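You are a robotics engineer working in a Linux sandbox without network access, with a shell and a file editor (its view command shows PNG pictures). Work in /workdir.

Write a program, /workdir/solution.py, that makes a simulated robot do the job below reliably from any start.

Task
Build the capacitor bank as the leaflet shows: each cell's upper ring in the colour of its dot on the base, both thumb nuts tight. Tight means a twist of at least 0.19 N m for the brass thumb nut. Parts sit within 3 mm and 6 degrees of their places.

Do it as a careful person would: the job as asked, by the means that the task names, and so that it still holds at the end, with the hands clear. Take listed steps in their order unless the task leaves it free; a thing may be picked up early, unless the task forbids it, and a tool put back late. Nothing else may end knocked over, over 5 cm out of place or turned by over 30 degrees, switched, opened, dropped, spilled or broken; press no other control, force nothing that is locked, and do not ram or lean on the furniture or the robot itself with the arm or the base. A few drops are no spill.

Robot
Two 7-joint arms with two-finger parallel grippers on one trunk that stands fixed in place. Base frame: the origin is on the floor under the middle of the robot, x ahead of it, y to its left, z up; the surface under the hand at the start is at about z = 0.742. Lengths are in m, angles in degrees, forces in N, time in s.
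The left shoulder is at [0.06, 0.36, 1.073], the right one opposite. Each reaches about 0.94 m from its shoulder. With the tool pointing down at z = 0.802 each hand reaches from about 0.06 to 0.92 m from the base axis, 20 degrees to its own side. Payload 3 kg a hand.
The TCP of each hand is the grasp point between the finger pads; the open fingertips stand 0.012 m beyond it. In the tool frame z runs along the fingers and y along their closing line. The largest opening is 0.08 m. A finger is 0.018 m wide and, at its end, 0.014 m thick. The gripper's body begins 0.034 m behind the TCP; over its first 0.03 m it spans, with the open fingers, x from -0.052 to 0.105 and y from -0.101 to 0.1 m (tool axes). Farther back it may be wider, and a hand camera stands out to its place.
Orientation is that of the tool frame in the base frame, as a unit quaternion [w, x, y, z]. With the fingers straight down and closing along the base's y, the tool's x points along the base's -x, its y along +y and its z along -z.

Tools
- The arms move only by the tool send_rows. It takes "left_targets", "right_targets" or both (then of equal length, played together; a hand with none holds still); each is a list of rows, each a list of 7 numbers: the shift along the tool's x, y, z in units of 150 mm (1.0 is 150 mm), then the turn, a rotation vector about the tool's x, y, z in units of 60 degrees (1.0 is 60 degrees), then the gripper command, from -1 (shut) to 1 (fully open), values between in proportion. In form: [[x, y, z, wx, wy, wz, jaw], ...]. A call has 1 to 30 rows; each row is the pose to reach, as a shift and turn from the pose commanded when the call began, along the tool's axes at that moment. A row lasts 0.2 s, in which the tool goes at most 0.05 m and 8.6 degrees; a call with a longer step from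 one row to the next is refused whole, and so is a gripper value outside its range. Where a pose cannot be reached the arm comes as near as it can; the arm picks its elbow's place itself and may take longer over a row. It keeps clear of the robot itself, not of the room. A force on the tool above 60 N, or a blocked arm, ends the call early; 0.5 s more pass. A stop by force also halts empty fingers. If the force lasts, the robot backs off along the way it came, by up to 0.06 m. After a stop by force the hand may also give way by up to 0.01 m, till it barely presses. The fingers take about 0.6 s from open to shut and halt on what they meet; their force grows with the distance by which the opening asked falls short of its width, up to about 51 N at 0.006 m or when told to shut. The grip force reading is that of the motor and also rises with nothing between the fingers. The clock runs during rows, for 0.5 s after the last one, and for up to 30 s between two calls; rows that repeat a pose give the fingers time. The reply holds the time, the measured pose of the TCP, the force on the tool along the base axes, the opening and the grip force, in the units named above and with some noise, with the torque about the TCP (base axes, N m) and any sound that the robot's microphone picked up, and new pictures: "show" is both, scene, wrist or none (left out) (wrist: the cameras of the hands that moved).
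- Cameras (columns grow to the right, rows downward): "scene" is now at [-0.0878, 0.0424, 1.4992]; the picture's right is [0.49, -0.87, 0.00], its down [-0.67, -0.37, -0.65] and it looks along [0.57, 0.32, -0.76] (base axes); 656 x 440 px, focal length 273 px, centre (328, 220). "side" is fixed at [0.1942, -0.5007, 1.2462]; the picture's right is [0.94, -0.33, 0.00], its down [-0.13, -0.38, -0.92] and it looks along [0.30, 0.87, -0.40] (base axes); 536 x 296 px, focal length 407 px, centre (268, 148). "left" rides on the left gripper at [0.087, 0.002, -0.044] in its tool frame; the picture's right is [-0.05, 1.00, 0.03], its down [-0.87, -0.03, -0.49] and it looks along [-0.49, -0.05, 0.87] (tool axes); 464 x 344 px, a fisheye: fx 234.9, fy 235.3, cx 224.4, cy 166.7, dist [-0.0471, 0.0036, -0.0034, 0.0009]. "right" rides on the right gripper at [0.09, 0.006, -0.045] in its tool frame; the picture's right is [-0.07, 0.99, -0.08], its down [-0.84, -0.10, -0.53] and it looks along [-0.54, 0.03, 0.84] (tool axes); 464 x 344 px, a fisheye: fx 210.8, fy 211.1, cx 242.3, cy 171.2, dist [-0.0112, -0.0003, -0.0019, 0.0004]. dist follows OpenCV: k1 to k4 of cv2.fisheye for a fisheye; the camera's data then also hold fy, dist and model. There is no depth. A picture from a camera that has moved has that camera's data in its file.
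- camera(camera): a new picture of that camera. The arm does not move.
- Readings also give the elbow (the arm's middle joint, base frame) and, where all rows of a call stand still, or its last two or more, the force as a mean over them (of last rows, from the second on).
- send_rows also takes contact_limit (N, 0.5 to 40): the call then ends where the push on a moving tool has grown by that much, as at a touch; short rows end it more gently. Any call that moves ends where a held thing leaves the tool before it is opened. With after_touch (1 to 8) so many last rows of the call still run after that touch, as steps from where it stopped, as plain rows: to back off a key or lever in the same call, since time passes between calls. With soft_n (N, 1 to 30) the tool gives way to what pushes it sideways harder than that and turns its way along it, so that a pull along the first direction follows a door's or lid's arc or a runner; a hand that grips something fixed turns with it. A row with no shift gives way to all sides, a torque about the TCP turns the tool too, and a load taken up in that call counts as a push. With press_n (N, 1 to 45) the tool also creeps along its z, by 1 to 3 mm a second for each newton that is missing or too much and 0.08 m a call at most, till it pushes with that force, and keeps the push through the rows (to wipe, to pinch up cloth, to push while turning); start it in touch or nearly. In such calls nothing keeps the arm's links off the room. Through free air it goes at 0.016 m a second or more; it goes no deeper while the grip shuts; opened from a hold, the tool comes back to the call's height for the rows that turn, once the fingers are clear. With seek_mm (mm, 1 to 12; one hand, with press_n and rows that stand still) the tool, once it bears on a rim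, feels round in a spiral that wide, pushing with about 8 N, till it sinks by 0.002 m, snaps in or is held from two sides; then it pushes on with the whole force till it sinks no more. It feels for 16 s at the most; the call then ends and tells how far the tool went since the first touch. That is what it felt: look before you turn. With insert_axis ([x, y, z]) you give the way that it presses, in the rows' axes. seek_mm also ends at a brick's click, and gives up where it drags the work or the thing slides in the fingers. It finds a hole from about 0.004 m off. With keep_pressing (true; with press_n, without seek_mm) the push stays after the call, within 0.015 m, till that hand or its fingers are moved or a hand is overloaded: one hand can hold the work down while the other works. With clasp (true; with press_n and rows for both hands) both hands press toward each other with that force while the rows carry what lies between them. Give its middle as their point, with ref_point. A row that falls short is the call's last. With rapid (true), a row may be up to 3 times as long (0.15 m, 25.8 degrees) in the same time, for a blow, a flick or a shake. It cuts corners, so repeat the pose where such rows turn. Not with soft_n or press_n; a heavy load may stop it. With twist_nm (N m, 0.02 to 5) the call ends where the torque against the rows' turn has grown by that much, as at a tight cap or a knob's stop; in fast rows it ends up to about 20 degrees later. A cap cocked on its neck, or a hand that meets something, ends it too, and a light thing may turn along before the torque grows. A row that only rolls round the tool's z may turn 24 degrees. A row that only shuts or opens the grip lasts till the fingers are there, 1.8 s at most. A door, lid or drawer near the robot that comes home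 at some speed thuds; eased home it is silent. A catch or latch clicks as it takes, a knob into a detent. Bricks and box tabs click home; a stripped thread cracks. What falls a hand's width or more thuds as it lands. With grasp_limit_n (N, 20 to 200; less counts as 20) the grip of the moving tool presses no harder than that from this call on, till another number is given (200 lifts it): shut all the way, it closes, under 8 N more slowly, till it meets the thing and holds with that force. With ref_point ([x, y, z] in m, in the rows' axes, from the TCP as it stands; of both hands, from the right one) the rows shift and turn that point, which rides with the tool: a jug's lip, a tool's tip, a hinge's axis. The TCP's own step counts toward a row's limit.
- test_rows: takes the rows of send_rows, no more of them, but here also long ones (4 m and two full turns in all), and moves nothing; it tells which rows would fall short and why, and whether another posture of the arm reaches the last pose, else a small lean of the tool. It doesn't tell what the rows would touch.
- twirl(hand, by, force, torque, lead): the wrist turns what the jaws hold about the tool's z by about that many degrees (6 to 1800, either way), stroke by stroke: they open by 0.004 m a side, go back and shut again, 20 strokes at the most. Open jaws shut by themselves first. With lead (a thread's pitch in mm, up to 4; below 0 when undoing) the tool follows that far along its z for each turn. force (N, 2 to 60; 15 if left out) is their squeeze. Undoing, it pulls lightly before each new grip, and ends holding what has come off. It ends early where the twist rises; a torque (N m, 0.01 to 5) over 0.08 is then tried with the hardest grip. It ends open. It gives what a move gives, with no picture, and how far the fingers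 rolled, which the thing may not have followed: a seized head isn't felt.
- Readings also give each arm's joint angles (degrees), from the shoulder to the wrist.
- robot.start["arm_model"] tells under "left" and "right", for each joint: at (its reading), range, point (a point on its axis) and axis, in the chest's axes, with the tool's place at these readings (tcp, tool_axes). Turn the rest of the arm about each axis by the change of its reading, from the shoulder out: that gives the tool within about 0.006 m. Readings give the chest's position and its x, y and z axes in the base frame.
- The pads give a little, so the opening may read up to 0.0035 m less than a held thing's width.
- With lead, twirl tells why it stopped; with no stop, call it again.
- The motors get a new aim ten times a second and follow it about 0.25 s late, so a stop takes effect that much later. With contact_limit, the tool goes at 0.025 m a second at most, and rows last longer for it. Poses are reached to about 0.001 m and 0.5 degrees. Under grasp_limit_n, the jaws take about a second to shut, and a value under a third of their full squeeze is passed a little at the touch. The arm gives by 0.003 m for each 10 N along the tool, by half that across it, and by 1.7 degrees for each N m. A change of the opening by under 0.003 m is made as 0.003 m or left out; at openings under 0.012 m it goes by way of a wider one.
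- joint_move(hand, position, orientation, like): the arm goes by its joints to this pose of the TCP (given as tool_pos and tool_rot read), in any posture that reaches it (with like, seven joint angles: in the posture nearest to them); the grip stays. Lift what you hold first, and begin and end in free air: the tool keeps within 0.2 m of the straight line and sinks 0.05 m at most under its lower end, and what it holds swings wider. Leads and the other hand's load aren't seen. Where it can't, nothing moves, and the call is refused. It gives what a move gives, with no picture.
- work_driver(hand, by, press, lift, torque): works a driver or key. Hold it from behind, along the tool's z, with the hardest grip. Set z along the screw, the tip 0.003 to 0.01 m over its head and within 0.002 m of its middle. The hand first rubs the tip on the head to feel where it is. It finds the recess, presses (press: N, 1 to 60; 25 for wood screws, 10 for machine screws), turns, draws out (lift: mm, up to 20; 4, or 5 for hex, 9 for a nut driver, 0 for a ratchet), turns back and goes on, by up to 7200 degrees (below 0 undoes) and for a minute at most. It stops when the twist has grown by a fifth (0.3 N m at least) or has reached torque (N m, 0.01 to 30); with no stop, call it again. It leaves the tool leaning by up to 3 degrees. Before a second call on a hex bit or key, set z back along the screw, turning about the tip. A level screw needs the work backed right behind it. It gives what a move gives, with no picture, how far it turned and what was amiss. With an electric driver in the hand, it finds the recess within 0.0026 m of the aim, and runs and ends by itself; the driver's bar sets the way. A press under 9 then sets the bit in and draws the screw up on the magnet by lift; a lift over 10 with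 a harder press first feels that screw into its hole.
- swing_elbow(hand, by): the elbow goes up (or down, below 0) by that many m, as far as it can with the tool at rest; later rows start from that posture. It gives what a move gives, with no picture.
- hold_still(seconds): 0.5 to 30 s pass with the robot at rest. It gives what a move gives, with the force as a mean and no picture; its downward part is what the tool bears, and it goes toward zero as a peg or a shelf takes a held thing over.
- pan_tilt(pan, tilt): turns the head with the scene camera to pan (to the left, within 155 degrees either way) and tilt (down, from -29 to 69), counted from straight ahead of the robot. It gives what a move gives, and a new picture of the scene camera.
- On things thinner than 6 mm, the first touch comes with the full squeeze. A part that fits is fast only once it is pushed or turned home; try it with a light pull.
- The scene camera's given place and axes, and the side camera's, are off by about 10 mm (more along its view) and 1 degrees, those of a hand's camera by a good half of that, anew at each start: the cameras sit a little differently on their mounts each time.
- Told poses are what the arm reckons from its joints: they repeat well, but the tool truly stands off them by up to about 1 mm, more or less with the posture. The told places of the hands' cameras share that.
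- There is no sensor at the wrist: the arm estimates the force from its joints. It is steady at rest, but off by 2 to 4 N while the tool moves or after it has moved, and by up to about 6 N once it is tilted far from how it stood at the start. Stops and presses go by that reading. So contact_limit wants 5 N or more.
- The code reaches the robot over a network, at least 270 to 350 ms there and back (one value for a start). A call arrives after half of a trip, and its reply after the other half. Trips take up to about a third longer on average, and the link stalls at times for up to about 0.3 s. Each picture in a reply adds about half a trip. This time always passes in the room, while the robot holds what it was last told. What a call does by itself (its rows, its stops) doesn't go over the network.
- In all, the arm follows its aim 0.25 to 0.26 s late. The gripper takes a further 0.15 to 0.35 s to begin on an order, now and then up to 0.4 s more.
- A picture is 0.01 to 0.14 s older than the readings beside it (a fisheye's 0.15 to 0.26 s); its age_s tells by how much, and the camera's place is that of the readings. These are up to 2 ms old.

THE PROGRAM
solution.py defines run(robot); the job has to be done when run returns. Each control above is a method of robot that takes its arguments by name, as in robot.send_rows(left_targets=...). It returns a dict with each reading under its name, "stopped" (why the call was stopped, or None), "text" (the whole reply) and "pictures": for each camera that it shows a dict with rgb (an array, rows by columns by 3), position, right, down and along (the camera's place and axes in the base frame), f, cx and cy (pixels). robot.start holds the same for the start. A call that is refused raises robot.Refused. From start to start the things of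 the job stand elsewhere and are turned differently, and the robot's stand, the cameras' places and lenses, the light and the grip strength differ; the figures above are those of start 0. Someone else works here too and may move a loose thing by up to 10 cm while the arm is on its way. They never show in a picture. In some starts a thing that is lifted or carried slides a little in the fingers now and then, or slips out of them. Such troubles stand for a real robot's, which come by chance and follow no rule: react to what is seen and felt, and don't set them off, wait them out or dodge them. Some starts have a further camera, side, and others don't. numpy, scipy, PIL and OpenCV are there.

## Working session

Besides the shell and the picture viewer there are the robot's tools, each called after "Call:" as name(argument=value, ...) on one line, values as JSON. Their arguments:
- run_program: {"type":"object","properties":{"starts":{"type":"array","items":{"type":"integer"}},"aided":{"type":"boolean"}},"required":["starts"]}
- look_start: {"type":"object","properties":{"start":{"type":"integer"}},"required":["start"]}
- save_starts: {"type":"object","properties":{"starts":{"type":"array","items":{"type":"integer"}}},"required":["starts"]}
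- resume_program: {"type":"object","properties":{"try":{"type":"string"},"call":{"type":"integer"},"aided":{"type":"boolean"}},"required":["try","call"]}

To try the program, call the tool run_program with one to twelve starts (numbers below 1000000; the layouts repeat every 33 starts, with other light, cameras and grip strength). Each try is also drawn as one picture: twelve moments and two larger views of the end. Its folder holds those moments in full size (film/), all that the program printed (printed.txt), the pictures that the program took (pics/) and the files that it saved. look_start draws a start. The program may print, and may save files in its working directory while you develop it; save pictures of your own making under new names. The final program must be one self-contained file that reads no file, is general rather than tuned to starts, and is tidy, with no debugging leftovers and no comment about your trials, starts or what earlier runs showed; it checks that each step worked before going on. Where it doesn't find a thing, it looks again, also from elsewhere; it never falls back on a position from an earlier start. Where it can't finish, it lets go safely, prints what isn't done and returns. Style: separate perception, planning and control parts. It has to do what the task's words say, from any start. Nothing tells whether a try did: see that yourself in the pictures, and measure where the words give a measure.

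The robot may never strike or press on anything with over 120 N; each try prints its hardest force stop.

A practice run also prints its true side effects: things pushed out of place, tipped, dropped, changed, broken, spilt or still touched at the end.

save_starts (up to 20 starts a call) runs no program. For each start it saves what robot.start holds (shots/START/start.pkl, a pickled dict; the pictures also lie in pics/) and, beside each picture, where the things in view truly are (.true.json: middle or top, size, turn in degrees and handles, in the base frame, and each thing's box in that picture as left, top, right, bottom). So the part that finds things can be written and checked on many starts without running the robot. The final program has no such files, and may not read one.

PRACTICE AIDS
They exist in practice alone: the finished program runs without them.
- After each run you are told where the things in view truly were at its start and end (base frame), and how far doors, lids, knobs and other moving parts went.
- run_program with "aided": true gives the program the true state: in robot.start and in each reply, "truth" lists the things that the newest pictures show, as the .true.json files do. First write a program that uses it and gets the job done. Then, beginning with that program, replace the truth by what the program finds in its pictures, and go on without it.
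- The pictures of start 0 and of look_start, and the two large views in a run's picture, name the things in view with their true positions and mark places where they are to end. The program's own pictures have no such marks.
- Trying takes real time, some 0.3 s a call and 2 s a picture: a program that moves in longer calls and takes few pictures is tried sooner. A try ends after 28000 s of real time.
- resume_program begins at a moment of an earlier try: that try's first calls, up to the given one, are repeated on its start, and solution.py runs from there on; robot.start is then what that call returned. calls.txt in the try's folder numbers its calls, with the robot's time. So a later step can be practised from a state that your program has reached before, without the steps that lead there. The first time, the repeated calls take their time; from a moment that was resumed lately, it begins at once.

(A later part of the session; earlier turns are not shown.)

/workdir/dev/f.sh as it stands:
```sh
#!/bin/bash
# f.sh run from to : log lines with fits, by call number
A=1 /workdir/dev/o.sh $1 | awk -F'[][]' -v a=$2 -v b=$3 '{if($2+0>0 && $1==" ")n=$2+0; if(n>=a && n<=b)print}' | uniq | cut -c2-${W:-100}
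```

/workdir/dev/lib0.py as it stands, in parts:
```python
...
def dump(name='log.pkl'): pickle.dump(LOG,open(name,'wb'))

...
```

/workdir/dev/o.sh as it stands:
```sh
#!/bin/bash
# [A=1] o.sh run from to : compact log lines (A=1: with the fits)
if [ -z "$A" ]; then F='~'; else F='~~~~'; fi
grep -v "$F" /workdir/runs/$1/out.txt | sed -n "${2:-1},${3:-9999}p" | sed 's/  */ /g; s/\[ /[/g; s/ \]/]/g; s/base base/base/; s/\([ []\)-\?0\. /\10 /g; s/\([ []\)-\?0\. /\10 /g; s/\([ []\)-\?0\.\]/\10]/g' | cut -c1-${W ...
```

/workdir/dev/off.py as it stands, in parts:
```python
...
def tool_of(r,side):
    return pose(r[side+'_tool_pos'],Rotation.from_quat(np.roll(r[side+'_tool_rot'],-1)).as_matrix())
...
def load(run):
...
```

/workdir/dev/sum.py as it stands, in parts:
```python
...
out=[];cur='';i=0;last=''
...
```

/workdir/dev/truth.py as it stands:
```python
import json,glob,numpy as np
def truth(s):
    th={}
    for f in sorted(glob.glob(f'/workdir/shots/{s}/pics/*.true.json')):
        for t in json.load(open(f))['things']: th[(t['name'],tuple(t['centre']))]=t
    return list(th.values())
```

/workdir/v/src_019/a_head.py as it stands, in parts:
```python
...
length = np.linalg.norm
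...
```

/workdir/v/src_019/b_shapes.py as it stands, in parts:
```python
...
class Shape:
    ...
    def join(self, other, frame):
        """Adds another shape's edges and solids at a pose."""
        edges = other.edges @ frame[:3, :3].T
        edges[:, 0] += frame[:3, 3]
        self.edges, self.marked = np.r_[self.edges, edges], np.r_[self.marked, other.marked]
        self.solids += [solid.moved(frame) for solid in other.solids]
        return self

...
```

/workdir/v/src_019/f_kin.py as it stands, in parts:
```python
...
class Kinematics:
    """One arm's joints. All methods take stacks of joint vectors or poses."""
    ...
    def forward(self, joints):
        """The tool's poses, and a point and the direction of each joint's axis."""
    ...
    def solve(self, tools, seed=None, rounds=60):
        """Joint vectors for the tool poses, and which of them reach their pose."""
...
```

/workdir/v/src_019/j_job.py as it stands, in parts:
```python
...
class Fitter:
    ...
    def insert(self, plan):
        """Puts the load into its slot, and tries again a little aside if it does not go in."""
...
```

```bash
cd /workdir && W=110 bash dev/f.sh 019_start27 493 517 | grep -v "~see\|~kept" ; export OMP_NUM_THREADS=1; python3 dev/show.py 019_start27 k=1 c=3 502 504 507 510 512 520
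```

```text
[493] ~base d [0.8 -0.3 -0.2] r [0 0 -0.3] sup 0.75 0.00
[493] ~base d [0.4 -0.4 0] r [0 0 0] sup 0.80 0.00
[493] black post [0.5 0 0] [0.4 -0.3 0]
ight hand: bar to clamp bar
[493] t=1144 cost 0.2 at [486.04 70.32 751.79] tilt 0/0 grip [0 0 9.33]
[500] grip 28.5 29.2 14.0
[502] ~held bar d [0 0.2 0.1] r [-0.1 0 -0.2] sup 0.82 0.00
[504] ~held bar d [0 0.1 0.1] r [0 -0.1 0] sup 0.90 0.00
[504] ~base d [-0.5 0.5 -0.1] r [0 0 0.1] sup 0.73 0.00
[507] ~held bar d [0 0 0.1] r [0 0 0] sup 0.90 0.00
[507] ~base d [-6.6 -0.1 0] r [0 0 -0.2] sup 0.97 0.00
[510] ~held bar d [0 0 0.1] r [0 0 0] sup 0.92 0.00
[510] ~base d [-5.1 -0.3 0] r [0 0 0] sup 1.00 0.00
[510] sink [-0.4 1.1 19.3] True miss [4.9 19.6 0.2]
[512] ~held bar d [0 0 0] r [0 0.1 0] sup 0.92 0.00
[512] ~base d [-0.1 7. 0] r [0 0 -0.1] sup 1.00 0.00
[515] ~held bar d [0 0 0] r [0 0.1 0] sup 0.88 0.00
[515] ~base d [-4.3 -0.5 0] r [0 0 0] sup 1.00 0.00
[515] sink [0.2 1.3 19.4] True miss [4.9 19.7 0.2]
[517] ~held bar d [0 0 0] r [0 0 0] sup 0.85 0.00
[517] ~base d [-1.1 7.2 0] r [0 0 0] sup 1.00 0.00
```

View /workdir/v/m.png

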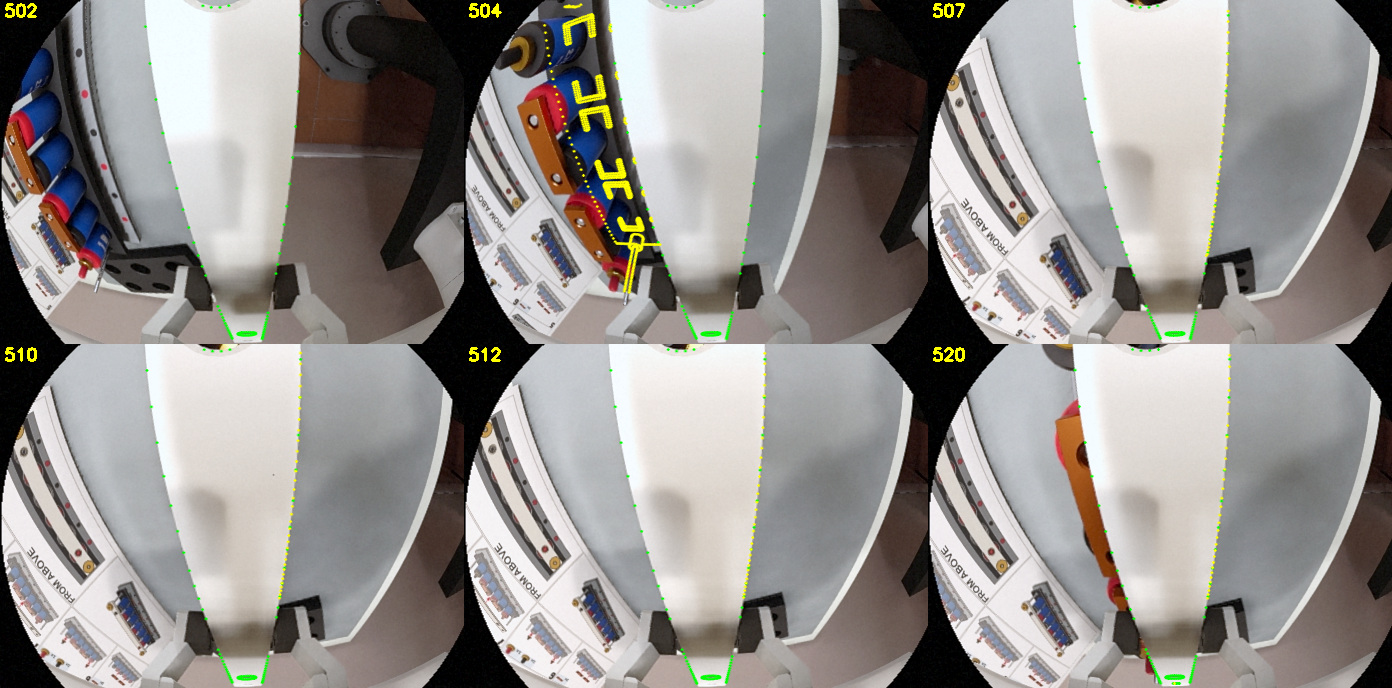

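```bash
cd /workdir && for r in 23 32; do echo "== $r"; python3 dev/sum.py 019_start$r | grep -E "\*\*|firm|KEY" | cut -c1-420 | head -7; done; cat > dev/moved.py <<'E'
"""moved.py run..: things that changed place while far from both hands"""
import pickle,sys,numpy as np
for run in sys.argv[1:]:
    L=pickle.load(open(f'/workdir/runs/{run}/log.pkl','rb')); seen=[]; tcp=[]; out=[]
    for i,(n,k,r) in enumerate(L):
        if 'left_tool_pos' in r: tcp+=[r['left_tool_pos'],r['right_tool_pos']]
        for t in r.get('truth',[]):
            c=np.array(t['centre'])
            if not any(nm==t['name'] and np.linalg.norm(c-p)<.0035 for nm,p in seen):
                if i and np.linalg.norm(np.array(tcp[-12:])-c,axis=1).min()>.05:
                    gone=[p for nm,p in seen if nm==t['name'] and not any(np.linalg.norm(p-u['centre'])<.0035 for u in r['truth'])]
                    out.append(f"{i} {t['name'][:10]} {min([np.linalg.norm(p-c) for p in gone],default=9)*1e3:.0f}mm")
                seen.append((t['name'],c))
    print(run,'; '.join(out)[:330])
E
python3 dev/moved.py 019_start{22,23,25,27,29,31,32,34,35,37} 016_start{14,15,16,18,19,20}
python3 - <<'E'
import sys; sys.path.insert(0,'/workdir/dev')
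from truth import *
o=[]
for s in range(33):
    T={t['name']:np.array(t['centre']) for t in truth(s)}; o.append((s,int((T['cell frame']-T['clamp bar'])[0]*1e3)))
print([x for x in o if x[1]<50])
E
```

```text
== 23
199 L cell 5 c4.7 27/65 **206 cell has slid too far in fingers** c1.3 27/21
471 R red post c0.2 8/8 s[1.1 0.3 0.2] =[1.4 0 0] **495 no black post can be brought into its place** | giving up: there were too many troubles | not done: black post, clamp bar, left thumb nut, right thumb nut, tightening the left thumb nut, tightening th | cpu 291.0
== 32
115 L LL3 c1.0 10/10 **115 link is not where it was**
269 L cell>free c9.2 20/0 | send_rows STOP stopped in row 8 (left hand): the arm was blocked (forearm on something outside) KEY the left forearm leant on something, up to 174 N: KEY hardest press of base, trunk or arm so far: 49 N
417 L link>free c3.8 9/0 **424 there is no place to set link down** **424 there is no room for arm** **424 there is no place to set link down** **424 there is no room for arm** **424 there is no place to set link down** **424 there is no room for arm** **424 there is no place to set link down** **424 there is no room for arm** **424 there is no place to set link down** **424 there is no room for arm** **424 there is 
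019_start22 494 clamp bar 100mm
019_start23 
019_start25 524 brass thum 72mm; 569 blue cell 4mm; 733 blue cell 4mm; 765 blue cell 4mm
019_start27 431 red termin 80mm; 523 clamp bar 109mm
019_start29 
019_start31 116 copper lin 6mm; 433 black term 95mm
019_start32 
019_start34 156 copper lin 4mm
019_start35 729 copper lin 4mm; 770 blue cell 9mm; 770 blue cell 7mm; 770 blue cell 6mm; 770 copper lin 8mm; 770 copper lin 4mm; 770 copper lin 5mm; 770 cell frame 4mm; 770 clamp bar 6mm; 770 black term 7mm; 771 blue cell 22mm; 771 blue cell 35mm; 771 blue cell 14mm; 771 blue cell 30mm; 771 blue cell 6mm; 771 blue cell 24mm; 771 copper lin 
019_start37 546 clamp bar 103mm
016_start14 119 copper lin 9mm; 194 copper lin 10mm; 194 copper lin 10mm; 219 copper lin 4mm; 614 clamp bar 7mm; 616 clamp bar 13mm; 707 blue cell 11mm; 707 blue cell 12mm; 707 blue cell 12mm; 707 blue cell 11mm; 707 blue cell 12mm; 707 copper lin 4mm; 707 copper lin 20mm; 707 copper lin 27mm; 707 copper lin 20mm; 707 copper lin 6mm; 707 ce
016_start15 601 brass thum 101mm; 645 clamp bar 31mm; 647 clamp bar 15mm; 683 blue cell 9mm; 683 blue cell 12mm; 683 blue cell 8mm; 683 blue cell 6mm; 683 blue cell 9mm; 683 copper lin 5mm; 683 copper lin 15mm; 683 copper lin 14mm; 683 copper lin 26mm; 683 copper lin 18mm; 683 cell frame 23mm; 683 clamp bar 20mm; 683 black term 5mm; 687 blu
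016_start16 
016_start18 610 blue cell 4mm; 610 blue cell 5mm; 610 blue cell 6mm; 610 blue cell 4mm; 610 blue cell 4mm; 610 copper lin 5mm; 610 copper lin 6mm; 610 copper lin 5mm; 610 clamp bar 5mm; 612 blue cell 4mm
016_start19 656 clamp bar 4mm; 659 clamp bar 4mm; 677 clamp bar 4mm; 680 clamp bar 5mm; 681 clamp bar 43mm; 695 clamp bar 4mm; 697 clamp bar 72mm; 698 clamp bar 5mm; 699 clamp bar 4mm; 702 clamp bar 4mm; 736 clamp bar 4mm; 741 clamp bar 320mm; 757 clamp bar 76mm; 758 clamp bar 76mm; 759 clamp bar 25mm
016_start20 454 black term 808mm; 455 black term 138mm
[(1, -65), (7, 47), (17, 31)]
```

```bash
cd /workdir && python3 dev/calls.py 019_start32 268 288 j | cut -c1-230; python3 dev/calls.py 019_start32 416 430 j | cut -c1-200; python3 dev/sum.py 019_start32 269 330 | cut -c1-200
```

```text
268 send_ l [1] t576 p[656.5 208.2 918.2] yaw-96 z[5.6 20.4] F[1.6 -1.7 0.8] w80.0 J[29 24 -11 111 -23 50 -63] 
270 joint l [] t611 p[433.5 493.6 894.7] yaw69 z[7.1 18.4] F[2.4 -1.4 1.1] w80.0 J[-9 -7 -13 160 -52 21 96] 
271 send_ l [3] t612 p[433.6 493.5 894.6] yaw69 z[7.1 18.4] F[2.4 -1.4 1.2] w80.0 J[-9 -7 -13 160 -52 21 96] 
273 send_ l [15, 10] t619 p[402.8 523.3 805.5] yaw69 z[7.2 18.2] F[1.4 -0.7 -0.9] w80.0 J[36 25 -65 156 -75 -10 120] 
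275 send_ l [8, 8] t623 p[402.4 522.7 775.5] yaw68 z[7.2 18.3] F[2.3 -0.4 0.6] w80.0 J[35 36 -61 158 -55 -19 107] 
276 send_ l [3] t624 p[402.3 522.9 775.5] yaw68 z[7.3 18.2] F[2.4 -0.5 0.5] w63.2 J[35 36 -61 158 -55 -19 107] 
277 send_ l [12] t628 p[400.1 521.2 856.1] yaw68 z[6.8 18.7] F[3.1 0.2 0.4] w63.2 J[43 -4 -74 160 -75 17 108] stopped in row 8 (left hand): the arm was blocked 
279 joint l [] t635 p[479.8 118.5 918.9] yaw-172 z[0.1 0.] F[1.2 -0.5 0.3] w63.2 J[35 3 -5 140 0 37 -142] 
280 send_ l [14, 10] t641 p[480. 119.3 802.5] yaw-172 z[0.1 0.] F[-0.2 1.3 -0.1] w63.2 J[29 20 1 140 -1 20 -142] 
281 send_ l [12, 6] t644 p[480.5 119. 777.4] yaw-172 z[0.1 0.] F[0.9 -1. 1.9] w63.2 J[28 24 1 139 -2 17 -141] stopped in row 11 (left hand): the force on the to
282 send_ l [3] t646 p[480. 119.1 777.2] yaw-172 z[0.1 0.] F[0.9 -0.7 1.3] w75.3 J[28 24 1 139 -2 17 -141] 
283 send_ l [10] t649 p[479.6 119.6 893.1] yaw-172 z[0.1 0.1] F[1.1 -0.8 -0.1] w75.3 J[27 6 3 141 -1 33 -142] 
284 joint l [] t662 p[482.7 101.4 895.5] yaw-82 z[-5.5 40.2] F[0.9 -1.2 -0.2] w75.3 J[51 26 -10 112 -24 80 -29] 
285 send_ l [3] t664 p[482.6 101.4 895.3] yaw-83 z[-5.4 40.2] F[1. -1.3 -0.3] w49.1 J[51 26 -10 112 -24 80 -29] 
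287 send_ l [13, 10] t670 p[484. 101.2 787.1] yaw-83 z[-5.4 40.2] F[1.1 -2.3 1.7] w49.1 J[49 38 -9 110 -24 70 -25] 
416 send_ l [1] t965 p[547.5 35.4 920.7] yaw-75 z[-2. 29.6] F[1.9 0.4 1.3] w80.0 J[46 29 -7 100 -19 75 -27] 
418 joint l [] t970 p[534.7 -73.5 894.2] yaw-16 z[9. -2.9] F[-0.1 1.6 0.6] w80.0 J[46 26 -3 114 -5 32 31] 
419 send_ l [3] t972 p[534.6 -73.4 894.2] yaw-16 z[9. -2.9] F[-0.1 1.7 0.4] w80.0 J[46 26 -3 113 -5 32 31] 
421 send_ l [12, 10] t977 p[533.6 -73.3 795.9] yaw-17 z[9. -3.] F[0.3 -1.2 1.1] w80.0 J[46 37 -3 112 -6 22 32] 
423 send_ l [9, 8] t981 p[534.4 -73. 762.6] yaw-17 z[9. -3.] F[0.9 -0.7 1.9] w80.0 J[46 42 -3 110 -6 20 32] 
424 send_ l [3] t983 p[534.4 -72.9 762.7] yaw-17 z[9. -3.] F[1. -0.7 1.9] w67.5 J[46 42 -3 110 -6 20 32] 
425 send_ l [11] t986 p[534.2 -72.9 894.4] yaw-17 z[9. -3.] F[-0.1 -0.2 0.5] w67.5 J[45 26 -2 114 -6 32 31] 
427 send_ l [7] t989 p[534.2 -72.6 919.3] yaw-17 z[9. -3.] F[-0.1 -1.4 -0.8] w67.5 J[45 23 -2 113 -5 35 30] 
428 joint l [] t992 p[379.6 375.8 1373.] yaw83 z[-0.2 -0.1] F[0.6 -2.3 0.] w67.5 J[-2 -34 0 105 0 108 80] 
429 joint r [] t995 p[570.3 -40. 999.8] yaw14 z[-13.6 12.2] F[-0.4 -1.4 2.1] w80.0 J[18 17 10 106 16 64 8] 
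430 send_ r [1] t996 p[570.5 -40.9 1000.] yaw14 z[-13.5 12.2] F[-0.3 -1.1 1.8] w80.0 J[18 17 10 107 16 64 8] 
 =[1 0 0]
269 L cell>free c9.2 20/0 | send_rows STOP stopped in row 8 (left hand): the arm was blocked (forearm on something outside) KEY the left forearm leant on something, up to 174 N: KEY hardest press of b
277 L cell 3 c2.5 45/45 s[1.2 -0.2 0.2] =[1.1 0 0]
307 L cell 2 c0.4 0/0 s[0.5 0.3 0.1]
```

View /workdir/runs/019_start32/film.png

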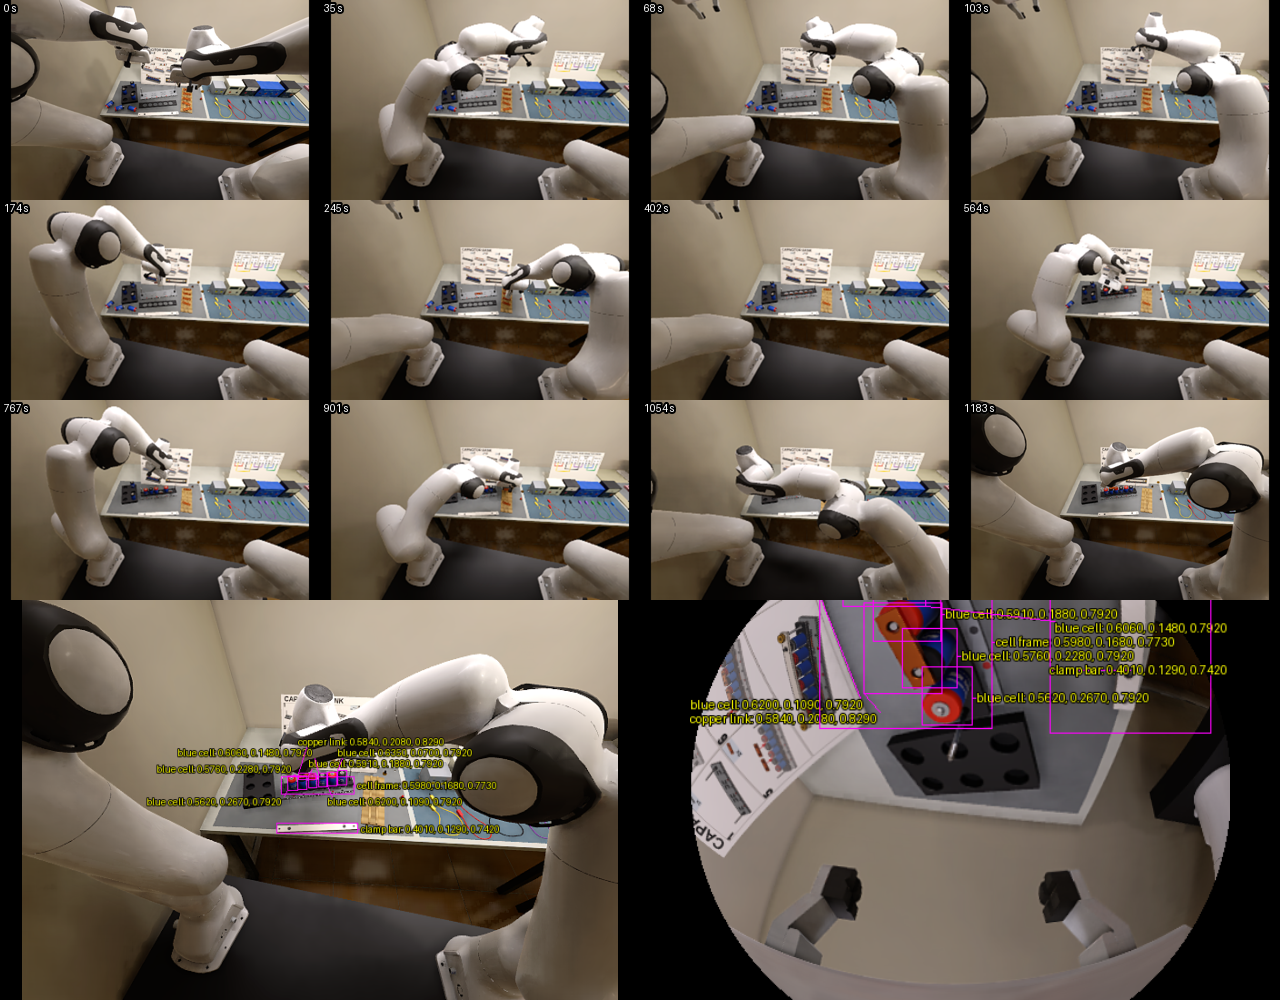

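```bash
cd /workdir && cat > dev/ikdev.py <<'E'
import sys; sys.path.insert(0,'/workdir/dev')
from off import *
rows=[]
for run in sys.argv[1:]:
    L=pickle.load(open(f'/workdir/runs/{run}/log.pkl','rb')); st=L[0][2]
    K={s:Kinematics(st['arm_model'][s],np.array(st['chest position'])) for s in('left','right')}; prev=st
    for i,(n,kw,r) in enumerate(L):
        if 'left_tool_pos' not in r: continue
        if n in('send_rows','joint_move'):
            s=kw.get('hand') or ('left' if 'left_targets' in kw else 'right')
            rows.append((run,i,n,s,prev[s+'_joint angles'],r[s+'_joint angles'],tool_of(prev,s),tool_of(r,s),kw,r['stopped']))
        prev=r
pickle.dump((rows,K,st['arm_model']),open('/tmp/ik.pkl','wb'))
E
export OMP_NUM_THREADS=1; python3 dev/ikdev.py 019_start{22,23,25,27,29,31,32,34,35,37} 016_start{14,15,16,18,19,20}; cat > /tmp/t.py <<'E'
import sys; sys.path.insert(0,'/workdir/dev')
from off import *
rows,K,M=pickle.load(open('/tmp/ik.pkl','rb'))
for s in K: print(s,M[s]['range'])
for s in K:
    R=[r for r in rows if r[3]==s]; q1=np.array([r[5] for r in R]); print(s,len(R),'min',q1.min(0),'max',q1.max(0))
    T=np.array([r[7] for r in R]); seed=np.radians([r[8].get('like',r[4]) for r in R]); q,ok=K[s].solve(T,seed); p,_=K[s].solve(T)
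    el=lambda q:K[s].forward(q)[1][:,3]
    d=length(el(q)-el(np.radians(q1)),axis=1); dp=length(el(p)-el(np.radians(q1)),axis=1)
    print(' seeded',np.percentile(d,[50,90,99,100])*1e3,'plain',np.percentile(dp,[50,90,99,100])*1e3)
    for k in np.argsort(-d)[:9]: print('  ',R[k][0][4:],*R[k][1:3],round(d[k]*1e3),np.degrees(seed[k]).round().astype(int),q1[k].round().astype(int),np.degrees(q[k]).round().astype(int))
E
python3 /tmp/t.py | tr -s ' '
```

```text
left [[-164.0, 164.0], [-99.0, 99.0], [-164.0, 164.0], [6.0, 174.0], [-164.0, 164.0], [-33.0, 179.0], [-209.0, 119.0]]
right [[-164.0, 164.0], [-99.0, 99.0], [-164.0, 164.0], [6.0, 174.0], [-164.0, 164.0], [-33.0, 179.0], [-209.0, 119.0]]
left 5517 min [ -65.1 -34.9 -76.4 29.4 -134.8 -26.6 -192.2] max [101.1 81.6 45.7 162.7 100.6 143.9 119.9]
 seeded [ 0.4784 2.8474 6.0359 401.994 ] plain [ 2.0503 11.2774 33.1239 162.7617]
 start32 273 send_rows 402 [ -9 -7 -13 160 -53 21 96] [ 36 25 -65 156 -75 -10 120] [-115 56 77 157 -109 61 117]
 start16 277 send_rows 53 [ 45 41 -40 115 -58 19 119] [ 55 30 -50 119 -47 24 103] [ 36 24 -29 117 -62 32 111]
 start29 275 send_rows 34 [ 6 16 -12 127 -10 30 117] [ 12 32 -19 125 7 16 103] [ 0 31 -9 125 -10 17 116]
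 start32 277 send_rows 25 [ 35 36 -61 158 -55 -19 107] [ 43 -4 -74 160 -75 17 108] [ 52 -9 -83 160 -79 21 110]
 start32 275 send_rows 20 [ 36 25 -65 156 -75 -10 120] [ 35 36 -61 158 -55 -19 107] [ 37 40 -64 156 -64 -22 117]
 start25 145 send_rows 16 [ 15 16 -10 126 -11 42 114] [ 21 31 -15 125 -4 28 111] [ 15 30 -10 125 -10 28 115]
 start14 839 send_rows 15 [ 30 3 0 148 0 31 0] [ 9 -34 -2 106 -1 108 82] [ 4 -34 1 106 1 108 79]
 start16 276 send_rows 12 [ 45 41 -40 115 -58 19 119] [ 45 41 -40 115 -58 19 119] [ 48 43 -43 115 -54 17 117]
 start16 274 send_rows 12 [ 42 36 -36 115 -61 23 119] [ 45 41 -40 115 -58 19 119] [ 48 43 -43 115 -54 18 117]
right 3538 min [ -34. -40.1 -66.4 34.3 -75.2 -17. -206.4] max [111.8 82.9 67.4 161.2 111.1 117. 119.5]
 seeded [ 0.5301 2.9544 6.5868 23.7187] plain [ 2.1926 8.7143 53.2653 192.4488]
 start31 616 send_rows 24 [ 95 43 -49 139 -41 -7 105] [112 18 -66 145 -40 12 92] [104 14 -59 144 -50 15 98]
 start14 164 send_rows 21 [ 58 38 -26 97 7 54 116] [ 60 51 -28 95 17 45 112] [ 54 49 -22 95 10 44 116]
 start37 251 send_rows 19 [-32 6 65 148 76 21 60] [-22 38 55 135 104 -1 17] [-24 42 58 134 106 -4 12]
 start15 766 send_rows 19 [ 72 29 -30 135 -66 5 114] [ 82 37 -39 135 -55 -2 109] [ 77 35 -35 133 -65 1 117]
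 start25 453 send_rows 14 [ 29 60 -9 54 -16 56 -108] [38 60 -8 52 22 73 29] [ 43 61 -19 51 31 75 26]
 start15 104 send_rows 11 [ 29 5 -6 140 1 35 -85] [ 22 21 0 139 -1 20 -84] [ 28 21 -4 139 4 20 -88]
 start19 732 send_rows 11 [ 89 60 -51 76 38 70 118] [ 89 60 -50 76 38 69 118] [ 90 63 -54 76 42 71 117]
 start19 740 send_rows 11 [ 89 59 -51 78 37 69 118] [ 90 57 -52 78 36 71 119] [ 91 59 -55 77 40 73 117]
 start15 768 send_rows 10 [ 82 37 -39 135 -55 -2 109] [ 84 8 -39 142 -45 19 89] [ 72 7 -27 142 -48 21 91]
```

```bash
cd /workdir && wc -l src/*.py
```

```text
    96 src/a_head.py
   289 src/b_shapes.py
   143 src/c_view.py
    99 src/d_fit.py
   105 src/d_gcal.py
   434 src/e_find.py
    59 src/f_aleaflet.py
   111 src/f_kin.py
   360 src/g_plan.py
    95 src/h_arm.py
   151 src/i_move.py
   326 src/j_job.py
  2268 total
```

```bash
cd /workdir && cat src/j_job.py
```

```text
# ======================================================================================
# The job: handling parts
# ======================================================================================

PUSH = {"link": 6, "frame": 10, "bar": 10, "cell": 10, "red post": 7, "black post": 7, "nut": 6}
ASIDE = np.array([(0, 0), (0, 0), (1.3, 0), (-1.3, 0), (0, 1.2), (0, -1.2), (2.6, 0), (-2.6, 0)]) * MM


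class Fitter:
    """Takes parts, builds them in and sets them down, and checks each of these moves."""

    def __init__(self, mover):
        self.mover, self.planner, self.scene = mover, mover.planner, mover.scene

    def close_in(self, plan, views):
        """Finds the part that is to be taken, and moves the planned grip along with it."""
        part, seen = plan.part, self.scene.see_resting(plan.part, views)
        if seen is None:
            raise Trouble(f"the {part.kind} is not where it was")
        tool, part.frame = seen @ inverse(part.frame) @ plan.take, seen
        if not is_near(tool, plan.take, 8 * MM):
            raise Trouble(f"the {part.kind} has moved a little")
        plan.take = tool

    def take(self, plan):
        arm, part, near = plan.arm, plan.part, 0.03 * way_out(plan.take)
        self.mover.go_over(arm, shifted(plan.take, near))
        gap = finger_gaps(self.scene.solids(part), plan.take[None], plan.grip.width)[0]
        arm.set_fingers(plan.grip.width + max(gap, GAPS[-1]))
        from_afar = arm.look()
        self.close_in(plan, [from_afar])
        self.mover.descend(arm, shifted(plan.take, near))
        self.close_in(plan, [from_afar, arm.look()])
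        arm.feel(shifted(plan.take, 0.9 * near), plan.take, stride=5 * MM, limit=8)
        if not arm.is_at(plan.take, 3 * MM):
            raise Trouble(f"the fingers did not get round the {part.kind}")
        arm.set_fingers(0)
        trace("note", "grip", arm.opening * 1e3, plan.grip.width * 1e3, gap * 1e3)
        if not -5 * MM < arm.opening - plan.grip.width < 10 * MM:
            arm.set_fingers(plan.grip.width + max(gap, GAPS[-1]))
            raise Trouble(f"the fingers did not close on the {part.kind}")
        square = shifted(inverse(plan.grip.tool), (inverse(arm.tool) @ plan.take)[:3, 3] * [1, 0, 1])
        axes = square[:3, 2], (inverse(plan.take) @ part.frame)[:3, 2]
        arm.load, arm.slack = part, angle_between(*axes)
        arm.held = pose(rotation=turn(unit(np.cross(*axes)), 0.7 * arm.slack)) @ square
        self.mover.ascend(arm)
        self.check_load(arm)

    def check_load(self, arm):
        """Looks how the part lies in the fingers. Returns that view."""
        view = arm.look()
        held = None if arm.dropped() else self.scene.see_held(arm.load, arm.held, arm.slack, view)
        if held is None:
            raise Trouble(f"the {arm.load.kind} has slipped")
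        arm.held, arm.load.frame = held, arm.tool @ held
        return view

    def sight(self, plan, overhead=True):
        """Looks at the load and the bank. Returns by how much the arm misjudges its pose."""
        view, hidden = self.check_load(plan.arm), overhead and plan.slot.kind == "bar"
        if not (self.scene.see_bank([view]) or hidden or plan.tries):  # after a trouble, the other hand has seen it
            raise Trouble("the bank is not where it was")
        return view.drift

    def aim(self, plan, drift):
        """The tool pose that puts the load into its slot."""
        tool = inverse(drift) @ plan.slot.aim(self.scene) @ plan.spin @ inverse(plan.arm.held)
        if not (plan.holds_as_planned() or self.planner.allows(plan, tool)):
            raise Trouble(f"the {plan.part.kind} has slid too far in the fingers")
        return tool

    def bring_over_slot(self, plan):
        """Brings the load to just over its slot."""
        arm, slot, scene = plan.arm, plan.slot, self.scene
        plan.spin = inverse(slot.pose(scene)) @ plan.leave @ inverse(plan.grip.tool)
        self.mover.go_over(arm, shifted(plan.leave, -0.1 * scene.base[:3, 1] * (slot.kind == "bar")))  # a bar would hide the bank
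        drift = self.sight(plan, overhead=False)
        if slot.kind == "bar":
            self.mover.go_over(arm, plan.leave)
        self.mover.descend(arm, shifted(self.aim(plan, drift), (slot.ledges[0] * scene.unit + (14 if slot.kind == "cell" else 6) * MM) * Z))

    def sink(self, plan, tool, goal):
        """Lowers the load toward a height over its slot, till it touches. Returns the height at which it is seen."""
        arm, slot, height = plan.arm, plan.slot, (plan.arm.asked - tool)[2, 3]
        heights = min(goal + 0.02, height), min(goal, height)
        arm.feel(*[shifted(arm.asked, (to - height) * Z) for to in heights], stride=[5 * MM, 1.5 * MM], limit=PUSH[slot.kind])
        across, above, askew = slot.miss(self.scene, self.sight(plan) @ arm.load.frame)
        trace("note", "sink", (arm.tool - tool)[:3, 3] * 1e3, bool(arm.stopped), "miss", np.array([across * 1e3, above * 1e3, askew]))
        return above if across < 6 * MM else np.inf

    def lower(self, plan, tool):
        """Lowers the load into its slot, feeling for the way in where it catches. Tells whether it got home."""
        arm, ledges = plan.arm, np.array(plan.slot.ledges) * self.scene.unit
        arm.feel(shifted(tool, (arm.asked - tool)[2, 3] * Z), shifted(tool, (ledges[0] + 2.5 * MM) * Z))
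        if plan.slot.kind in BEAMS:  # caught at one end, a beam would swivel in the fingers rather than stop the arm
            return all(self.sink(plan, tool, goal) < goal + 6 * MM for goal in (ledges[0] - 9 * MM, -MM))
        above = self.sink(plan, tool, -MM)
        for _ in ledges:
            if 0.58 * ledges[-1] < above < ledges[0] + 3 * MM:
                arm.seek()
                above = self.sink(plan, tool, -MM)
        return above < 0.58 * ledges[-1]

    def insert(self, plan):
        """Puts the load into its slot, and tries again a little aside if it does not go in."""
        arm, slot = plan.arm, plan.slot
        line_of_sight = turn(Z, heading(plan.leave[:3, :3] @ arm.eye.mount[:3, 3]))[:, :2]
        for aside in ASIDE if slot.kind in BEAMS else ASIDE[:4]:
            tool = shifted(self.aim(plan, self.sight(plan)), line_of_sight @ aside)
            if self.lower(plan, tool):
                return
            arm.feel(shifted(arm.asked, max((tool - arm.asked)[2, 3] + slot.ledges[0] * self.scene.unit + 6 * MM, 4 * MM) * Z), limit=20)
        raise Trouble(f"the {slot.name} does not go in")

    def let_go(self, plan):
        arm = plan.arm
        gap = finger_gaps(self.scene.solids(plan.part), arm.tool[None], plan.grip.width)[0]
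        arm.set_fingers(max(plan.grip.width, arm.opening) + np.clip(gap, GAPS[-1], GAPS[1]))
        plan.part.frame, arm.load = arm.tool @ arm.held, None

    def build_in(self, plan):
        self.bring_over_slot(plan)
        self.insert(plan)
        self.let_go(plan)
        self.mover.ascend(plan.arm)

    def set_down(self, plan):
        arm, part = plan.arm, plan.part
        self.mover.go_over(arm, plan.leave)
        tool = plan.leave @ inverse(plan.grip.tool) @ inverse(arm.held)
        self.mover.descend(arm, shifted(tool, 0.025 * Z))
        arm.feel(shifted(tool, 5 * MM * Z), shifted(tool, -3 * MM * Z), stride=[5 * MM, 1.5 * MM], limit=6)
        if arm.dropped() or (arm.tool - tool)[2, 3] > 8 * MM:
            raise Trouble(f"the {part.kind} did not get down to its spot")
        self.let_go(plan)
        part.frame = settled(part.kind, self.scene.shapes[part.kind], part.frame, self.scene.bench)
        self.mover.ascend(arm)


# ======================================================================================
# The job: tightening the nuts
# ======================================================================================

TIGHT = 0.19
TWIST_DOUBT = 0.12  # N m by which the arm's reading may be off


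class Tightener:
    """Turns the thumb nuts stroke by stroke, as fingers do."""

    def __init__(self, mover):
        self.mover, self.scene = mover, mover.scene

    def reach(self, slot, stroke):
        """Brings the open fingers round the nut on its rod."""
        scene, arm, middle = self.scene, stroke.arm, stroke.tools[3]
        self.mover.go_over(arm, scene.base @ middle)
        arm.set_fingers(stroke.width + GAPS[2])
        for height in (0.025, 0):
            view = arm.look()
            scene.see_bank([view])
            if scene.see_nut(slot.part, slot.seat(scene), view) is None:
                raise Trouble(f"the {slot.name} is not where it was")
            self.mover.descend(arm, shifted(scene.base @ middle, height * Z))

    def grip_anew(self, stroke, opening):
        """Opens, rolls back to the start of the stroke and shuts. Returns the stroke's tool poses."""
        arm, tools = stroke.arm, self.scene.base @ stroke.tools
        back = [arm.asked, *tools[np.argmin([apart(tool, arm.tool) for tool in tools])::-1], tools[0]]
        if not arm.follow([*back, tools[0]], [stroke.width + GAPS[2]] * len(back) + [opening]) or abs(arm.opening - stroke.width) > 4 * MM:
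            raise Trouble("the fingers did not close on the nut")
        return tools

    def run_down(self, slot, stroke):
        """Spins the nut with a light grip to just short of the bar."""
        nut = slot.part
        while (nut.frame - slot.seat(self.scene))[2, 3] > 0.8 * MM:
            if not stroke.arm.follow(self.grip_anew(stroke, stroke.width - 4 * MM)[1:]):
                raise Trouble(f"the hand was stopped at the {slot.name}: {stroke.arm.stopped}")
            nut.frame = shifted(nut.frame, -stroke.sweep / 360 * THREAD_PITCH * MM * Z)

    def firm_stroke(self, stroke):
        """Turns bit by bit with the whole grip till the nut resists. Returns the twist that letting go takes off."""
        arm, tools = stroke.arm, self.grip_anew(stroke, 0)
        idle = arm.twist
        for tool in [blend(*tools[:2], 0.5), *tools[1:]]:
            if not arm.follow([tool]) or arm.twist - idle > TIGHT + 2 * TWIST_DOUBT:
                break
        loaded = arm.twist
        arm.set_fingers(stroke.width + GAPS[2])
        trace("note", "firm", f"{loaded - idle:.2f} {loaded - arm.twist:.2f}", length(rotation_vector((inverse(tools[0]) @ arm.tool)[:3, :3])))
        return loaded - arm.twist

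    def turn(self, slot, stroke, fully):
        try:
            self.reach(slot, stroke)
            self.run_down(slot, stroke)
            if fully and not any(self.firm_stroke(stroke) > TIGHT + TWIST_DOUBT for _ in range(1440 // stroke.sweep)):
                raise Trouble(f"the {slot.name} does not get tight")
        finally:
            stroke.arm.set_fingers(stroke.width + GAPS[2])
            self.mover.ascend(stroke.arm)


# ======================================================================================
# The job: the leaflet's steps
# ======================================================================================

class Job:
    def __init__(self, robot):
        head = robot.start["pictures"]["scene"]
        looked_at = head["position"] + head["along"] * (ROUGH_BASE_TOP - head["position"][2]) / head["along"][2]
        self.arms, self.steps = [Arm(robot, "left"), Arm(robot, "right")], leaflet_steps()
        self.scene = Scene(pose(looked_at, turn(Z, -90)), 1.0)
        self.planner = Planner(self.scene, self.arms)
        self.mover = Mover(self.planner)
        self.lookout, self.fitter, self.tightener = Lookout(self.mover), Fitter(self.mover), Tightener(self.mover)
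        self.plan = None  # the transfer that was last begun
        self.tight = set()

    def do(self):
        self.lookout.survey()
        for step in self.steps:
            self.complete(step)
        one, other = self.steps[-1]
        self.tighten(other, fully=False)  # one tight nut alone would lever the bar up
        for slot in (one, other, one):
            self.tighten(slot, fully=True)
            self.tight.add(slot)

    def complete(self, step):
        self.planner.failures = []
        for _ in range(10 + 3 * len(step)):
            slots = [slot for slot in step if slot.part is None]
            if not slots:
                return
            self.lookout.search(slots)
            trace("state", self)
            try:
                self.advance(slots)
            except Trouble as trouble:
                print(f"trouble: {trouble}")
                self.recover(slots)
        raise Trouble("there were too many troubles")

    def advance(self, slots):
        """Brings one part into one of the slots, or nearer to it."""
        if self.plan and self.plan.arm.load:
            self.plan = self.planner.onward(self.plan, slots if self.plan.tries < 2 else [])
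        else:
            self.plan = None
            self.plan = self.planner.choose(slots)
            print(f"{self.plan.arm.side} hand: {self.plan.part.kind} to {self.plan.slot.name if self.plan.slot else 'a free spot'}")
            trace("plan", self.plan)
            self.fitter.take(self.plan)
            if not self.plan.holds_as_planned():
                self.plan = self.planner.onward(self.plan, slots if self.plan.slot else [])
        trace("plan", self.plan)
        if self.plan.slot:
            self.fitter.build_in(self.plan)
            self.lookout.inspect(self.plan.slot, self.plan.part)
        else:
            self.fitter.set_down(self.plan)

    def recover(self, slots):
        """Gets the hand clear, looks anew at where the trouble was, and accepts parts that have come to sit right."""
        plan, scene = self.plan, self.scene
        scene.hints = [Part(slot.kind, slot.pose(scene)) for slot in slots]
        try:
            if plan:
                self.planner.failures.append(plan.leave if plan.arm.load else plan.take)
                plan.tries, point = plan.tries + 1, plan.arm.tool[:3, 3]
                self.mover.ascend(plan.arm)
                if plan.arm.load and plan.arm.dropped():
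                    scene.parts.remove(plan.part)
                    plan.arm.load = None
                elif plan.arm.load:
                    self.mover.park(plan.arm)
                    plan.part.frame = plan.arm.tool @ plan.arm.held
                self.lookout.review(point)
            else:
                for part in scene.loose(slots[0].kind):
                    self.lookout.review(part.frame[:3, 3])
            for slot in slots:
                for part in scene.loose(slot.kind):
                    if slot.part is None and slot.fits(scene, part, 2):
                        self.lookout.inspect(slot, part)
        except Trouble as trouble:
            print(f"trouble: {trouble}")

    def tighten(self, slot, fully):
        self.planner.failures = []
        for _ in range(4):
            stroke = self.planner.stroke(slot)
            trace("state", self)
            print(f"{stroke.arm.side} hand: turning the {slot.name}")
            try:
                return self.tightener.turn(slot, stroke, fully)
            except Trouble as trouble:
                print(f"trouble: {trouble}")
                self.planner.failures.append(self.scene.base @ stroke.tools[3])
                self.lookout.review(self.scene.base[:3, 3])
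        raise Trouble(f"the {slot.name} could not be tightened")

    def wind_down(self):
        """Sets down what is still held, takes both hands clear, and tells what is not done."""
        try:
            if self.plan and self.plan.arm.load:
                self.fitter.set_down(self.planner.onward(self.plan, []))
            for arm in self.arms:
                self.mover.park(arm)
        except Trouble as trouble:
            print(f"trouble: {trouble}")
        undone = [slot.name for step in self.steps for slot in step if slot.part is None]
        undone += [f"tightening the {slot.name}" for slot in self.steps[-1] if slot not in self.tight]
        print(f"not done: {', '.join(undone)}" if undone else "the bank is built")


def run(robot):
    job = Job(robot)
    try:
        job.do()
    except Trouble as trouble:
        print(f"giving up: {trouble}")
    finally:
        job.wind_down()
```

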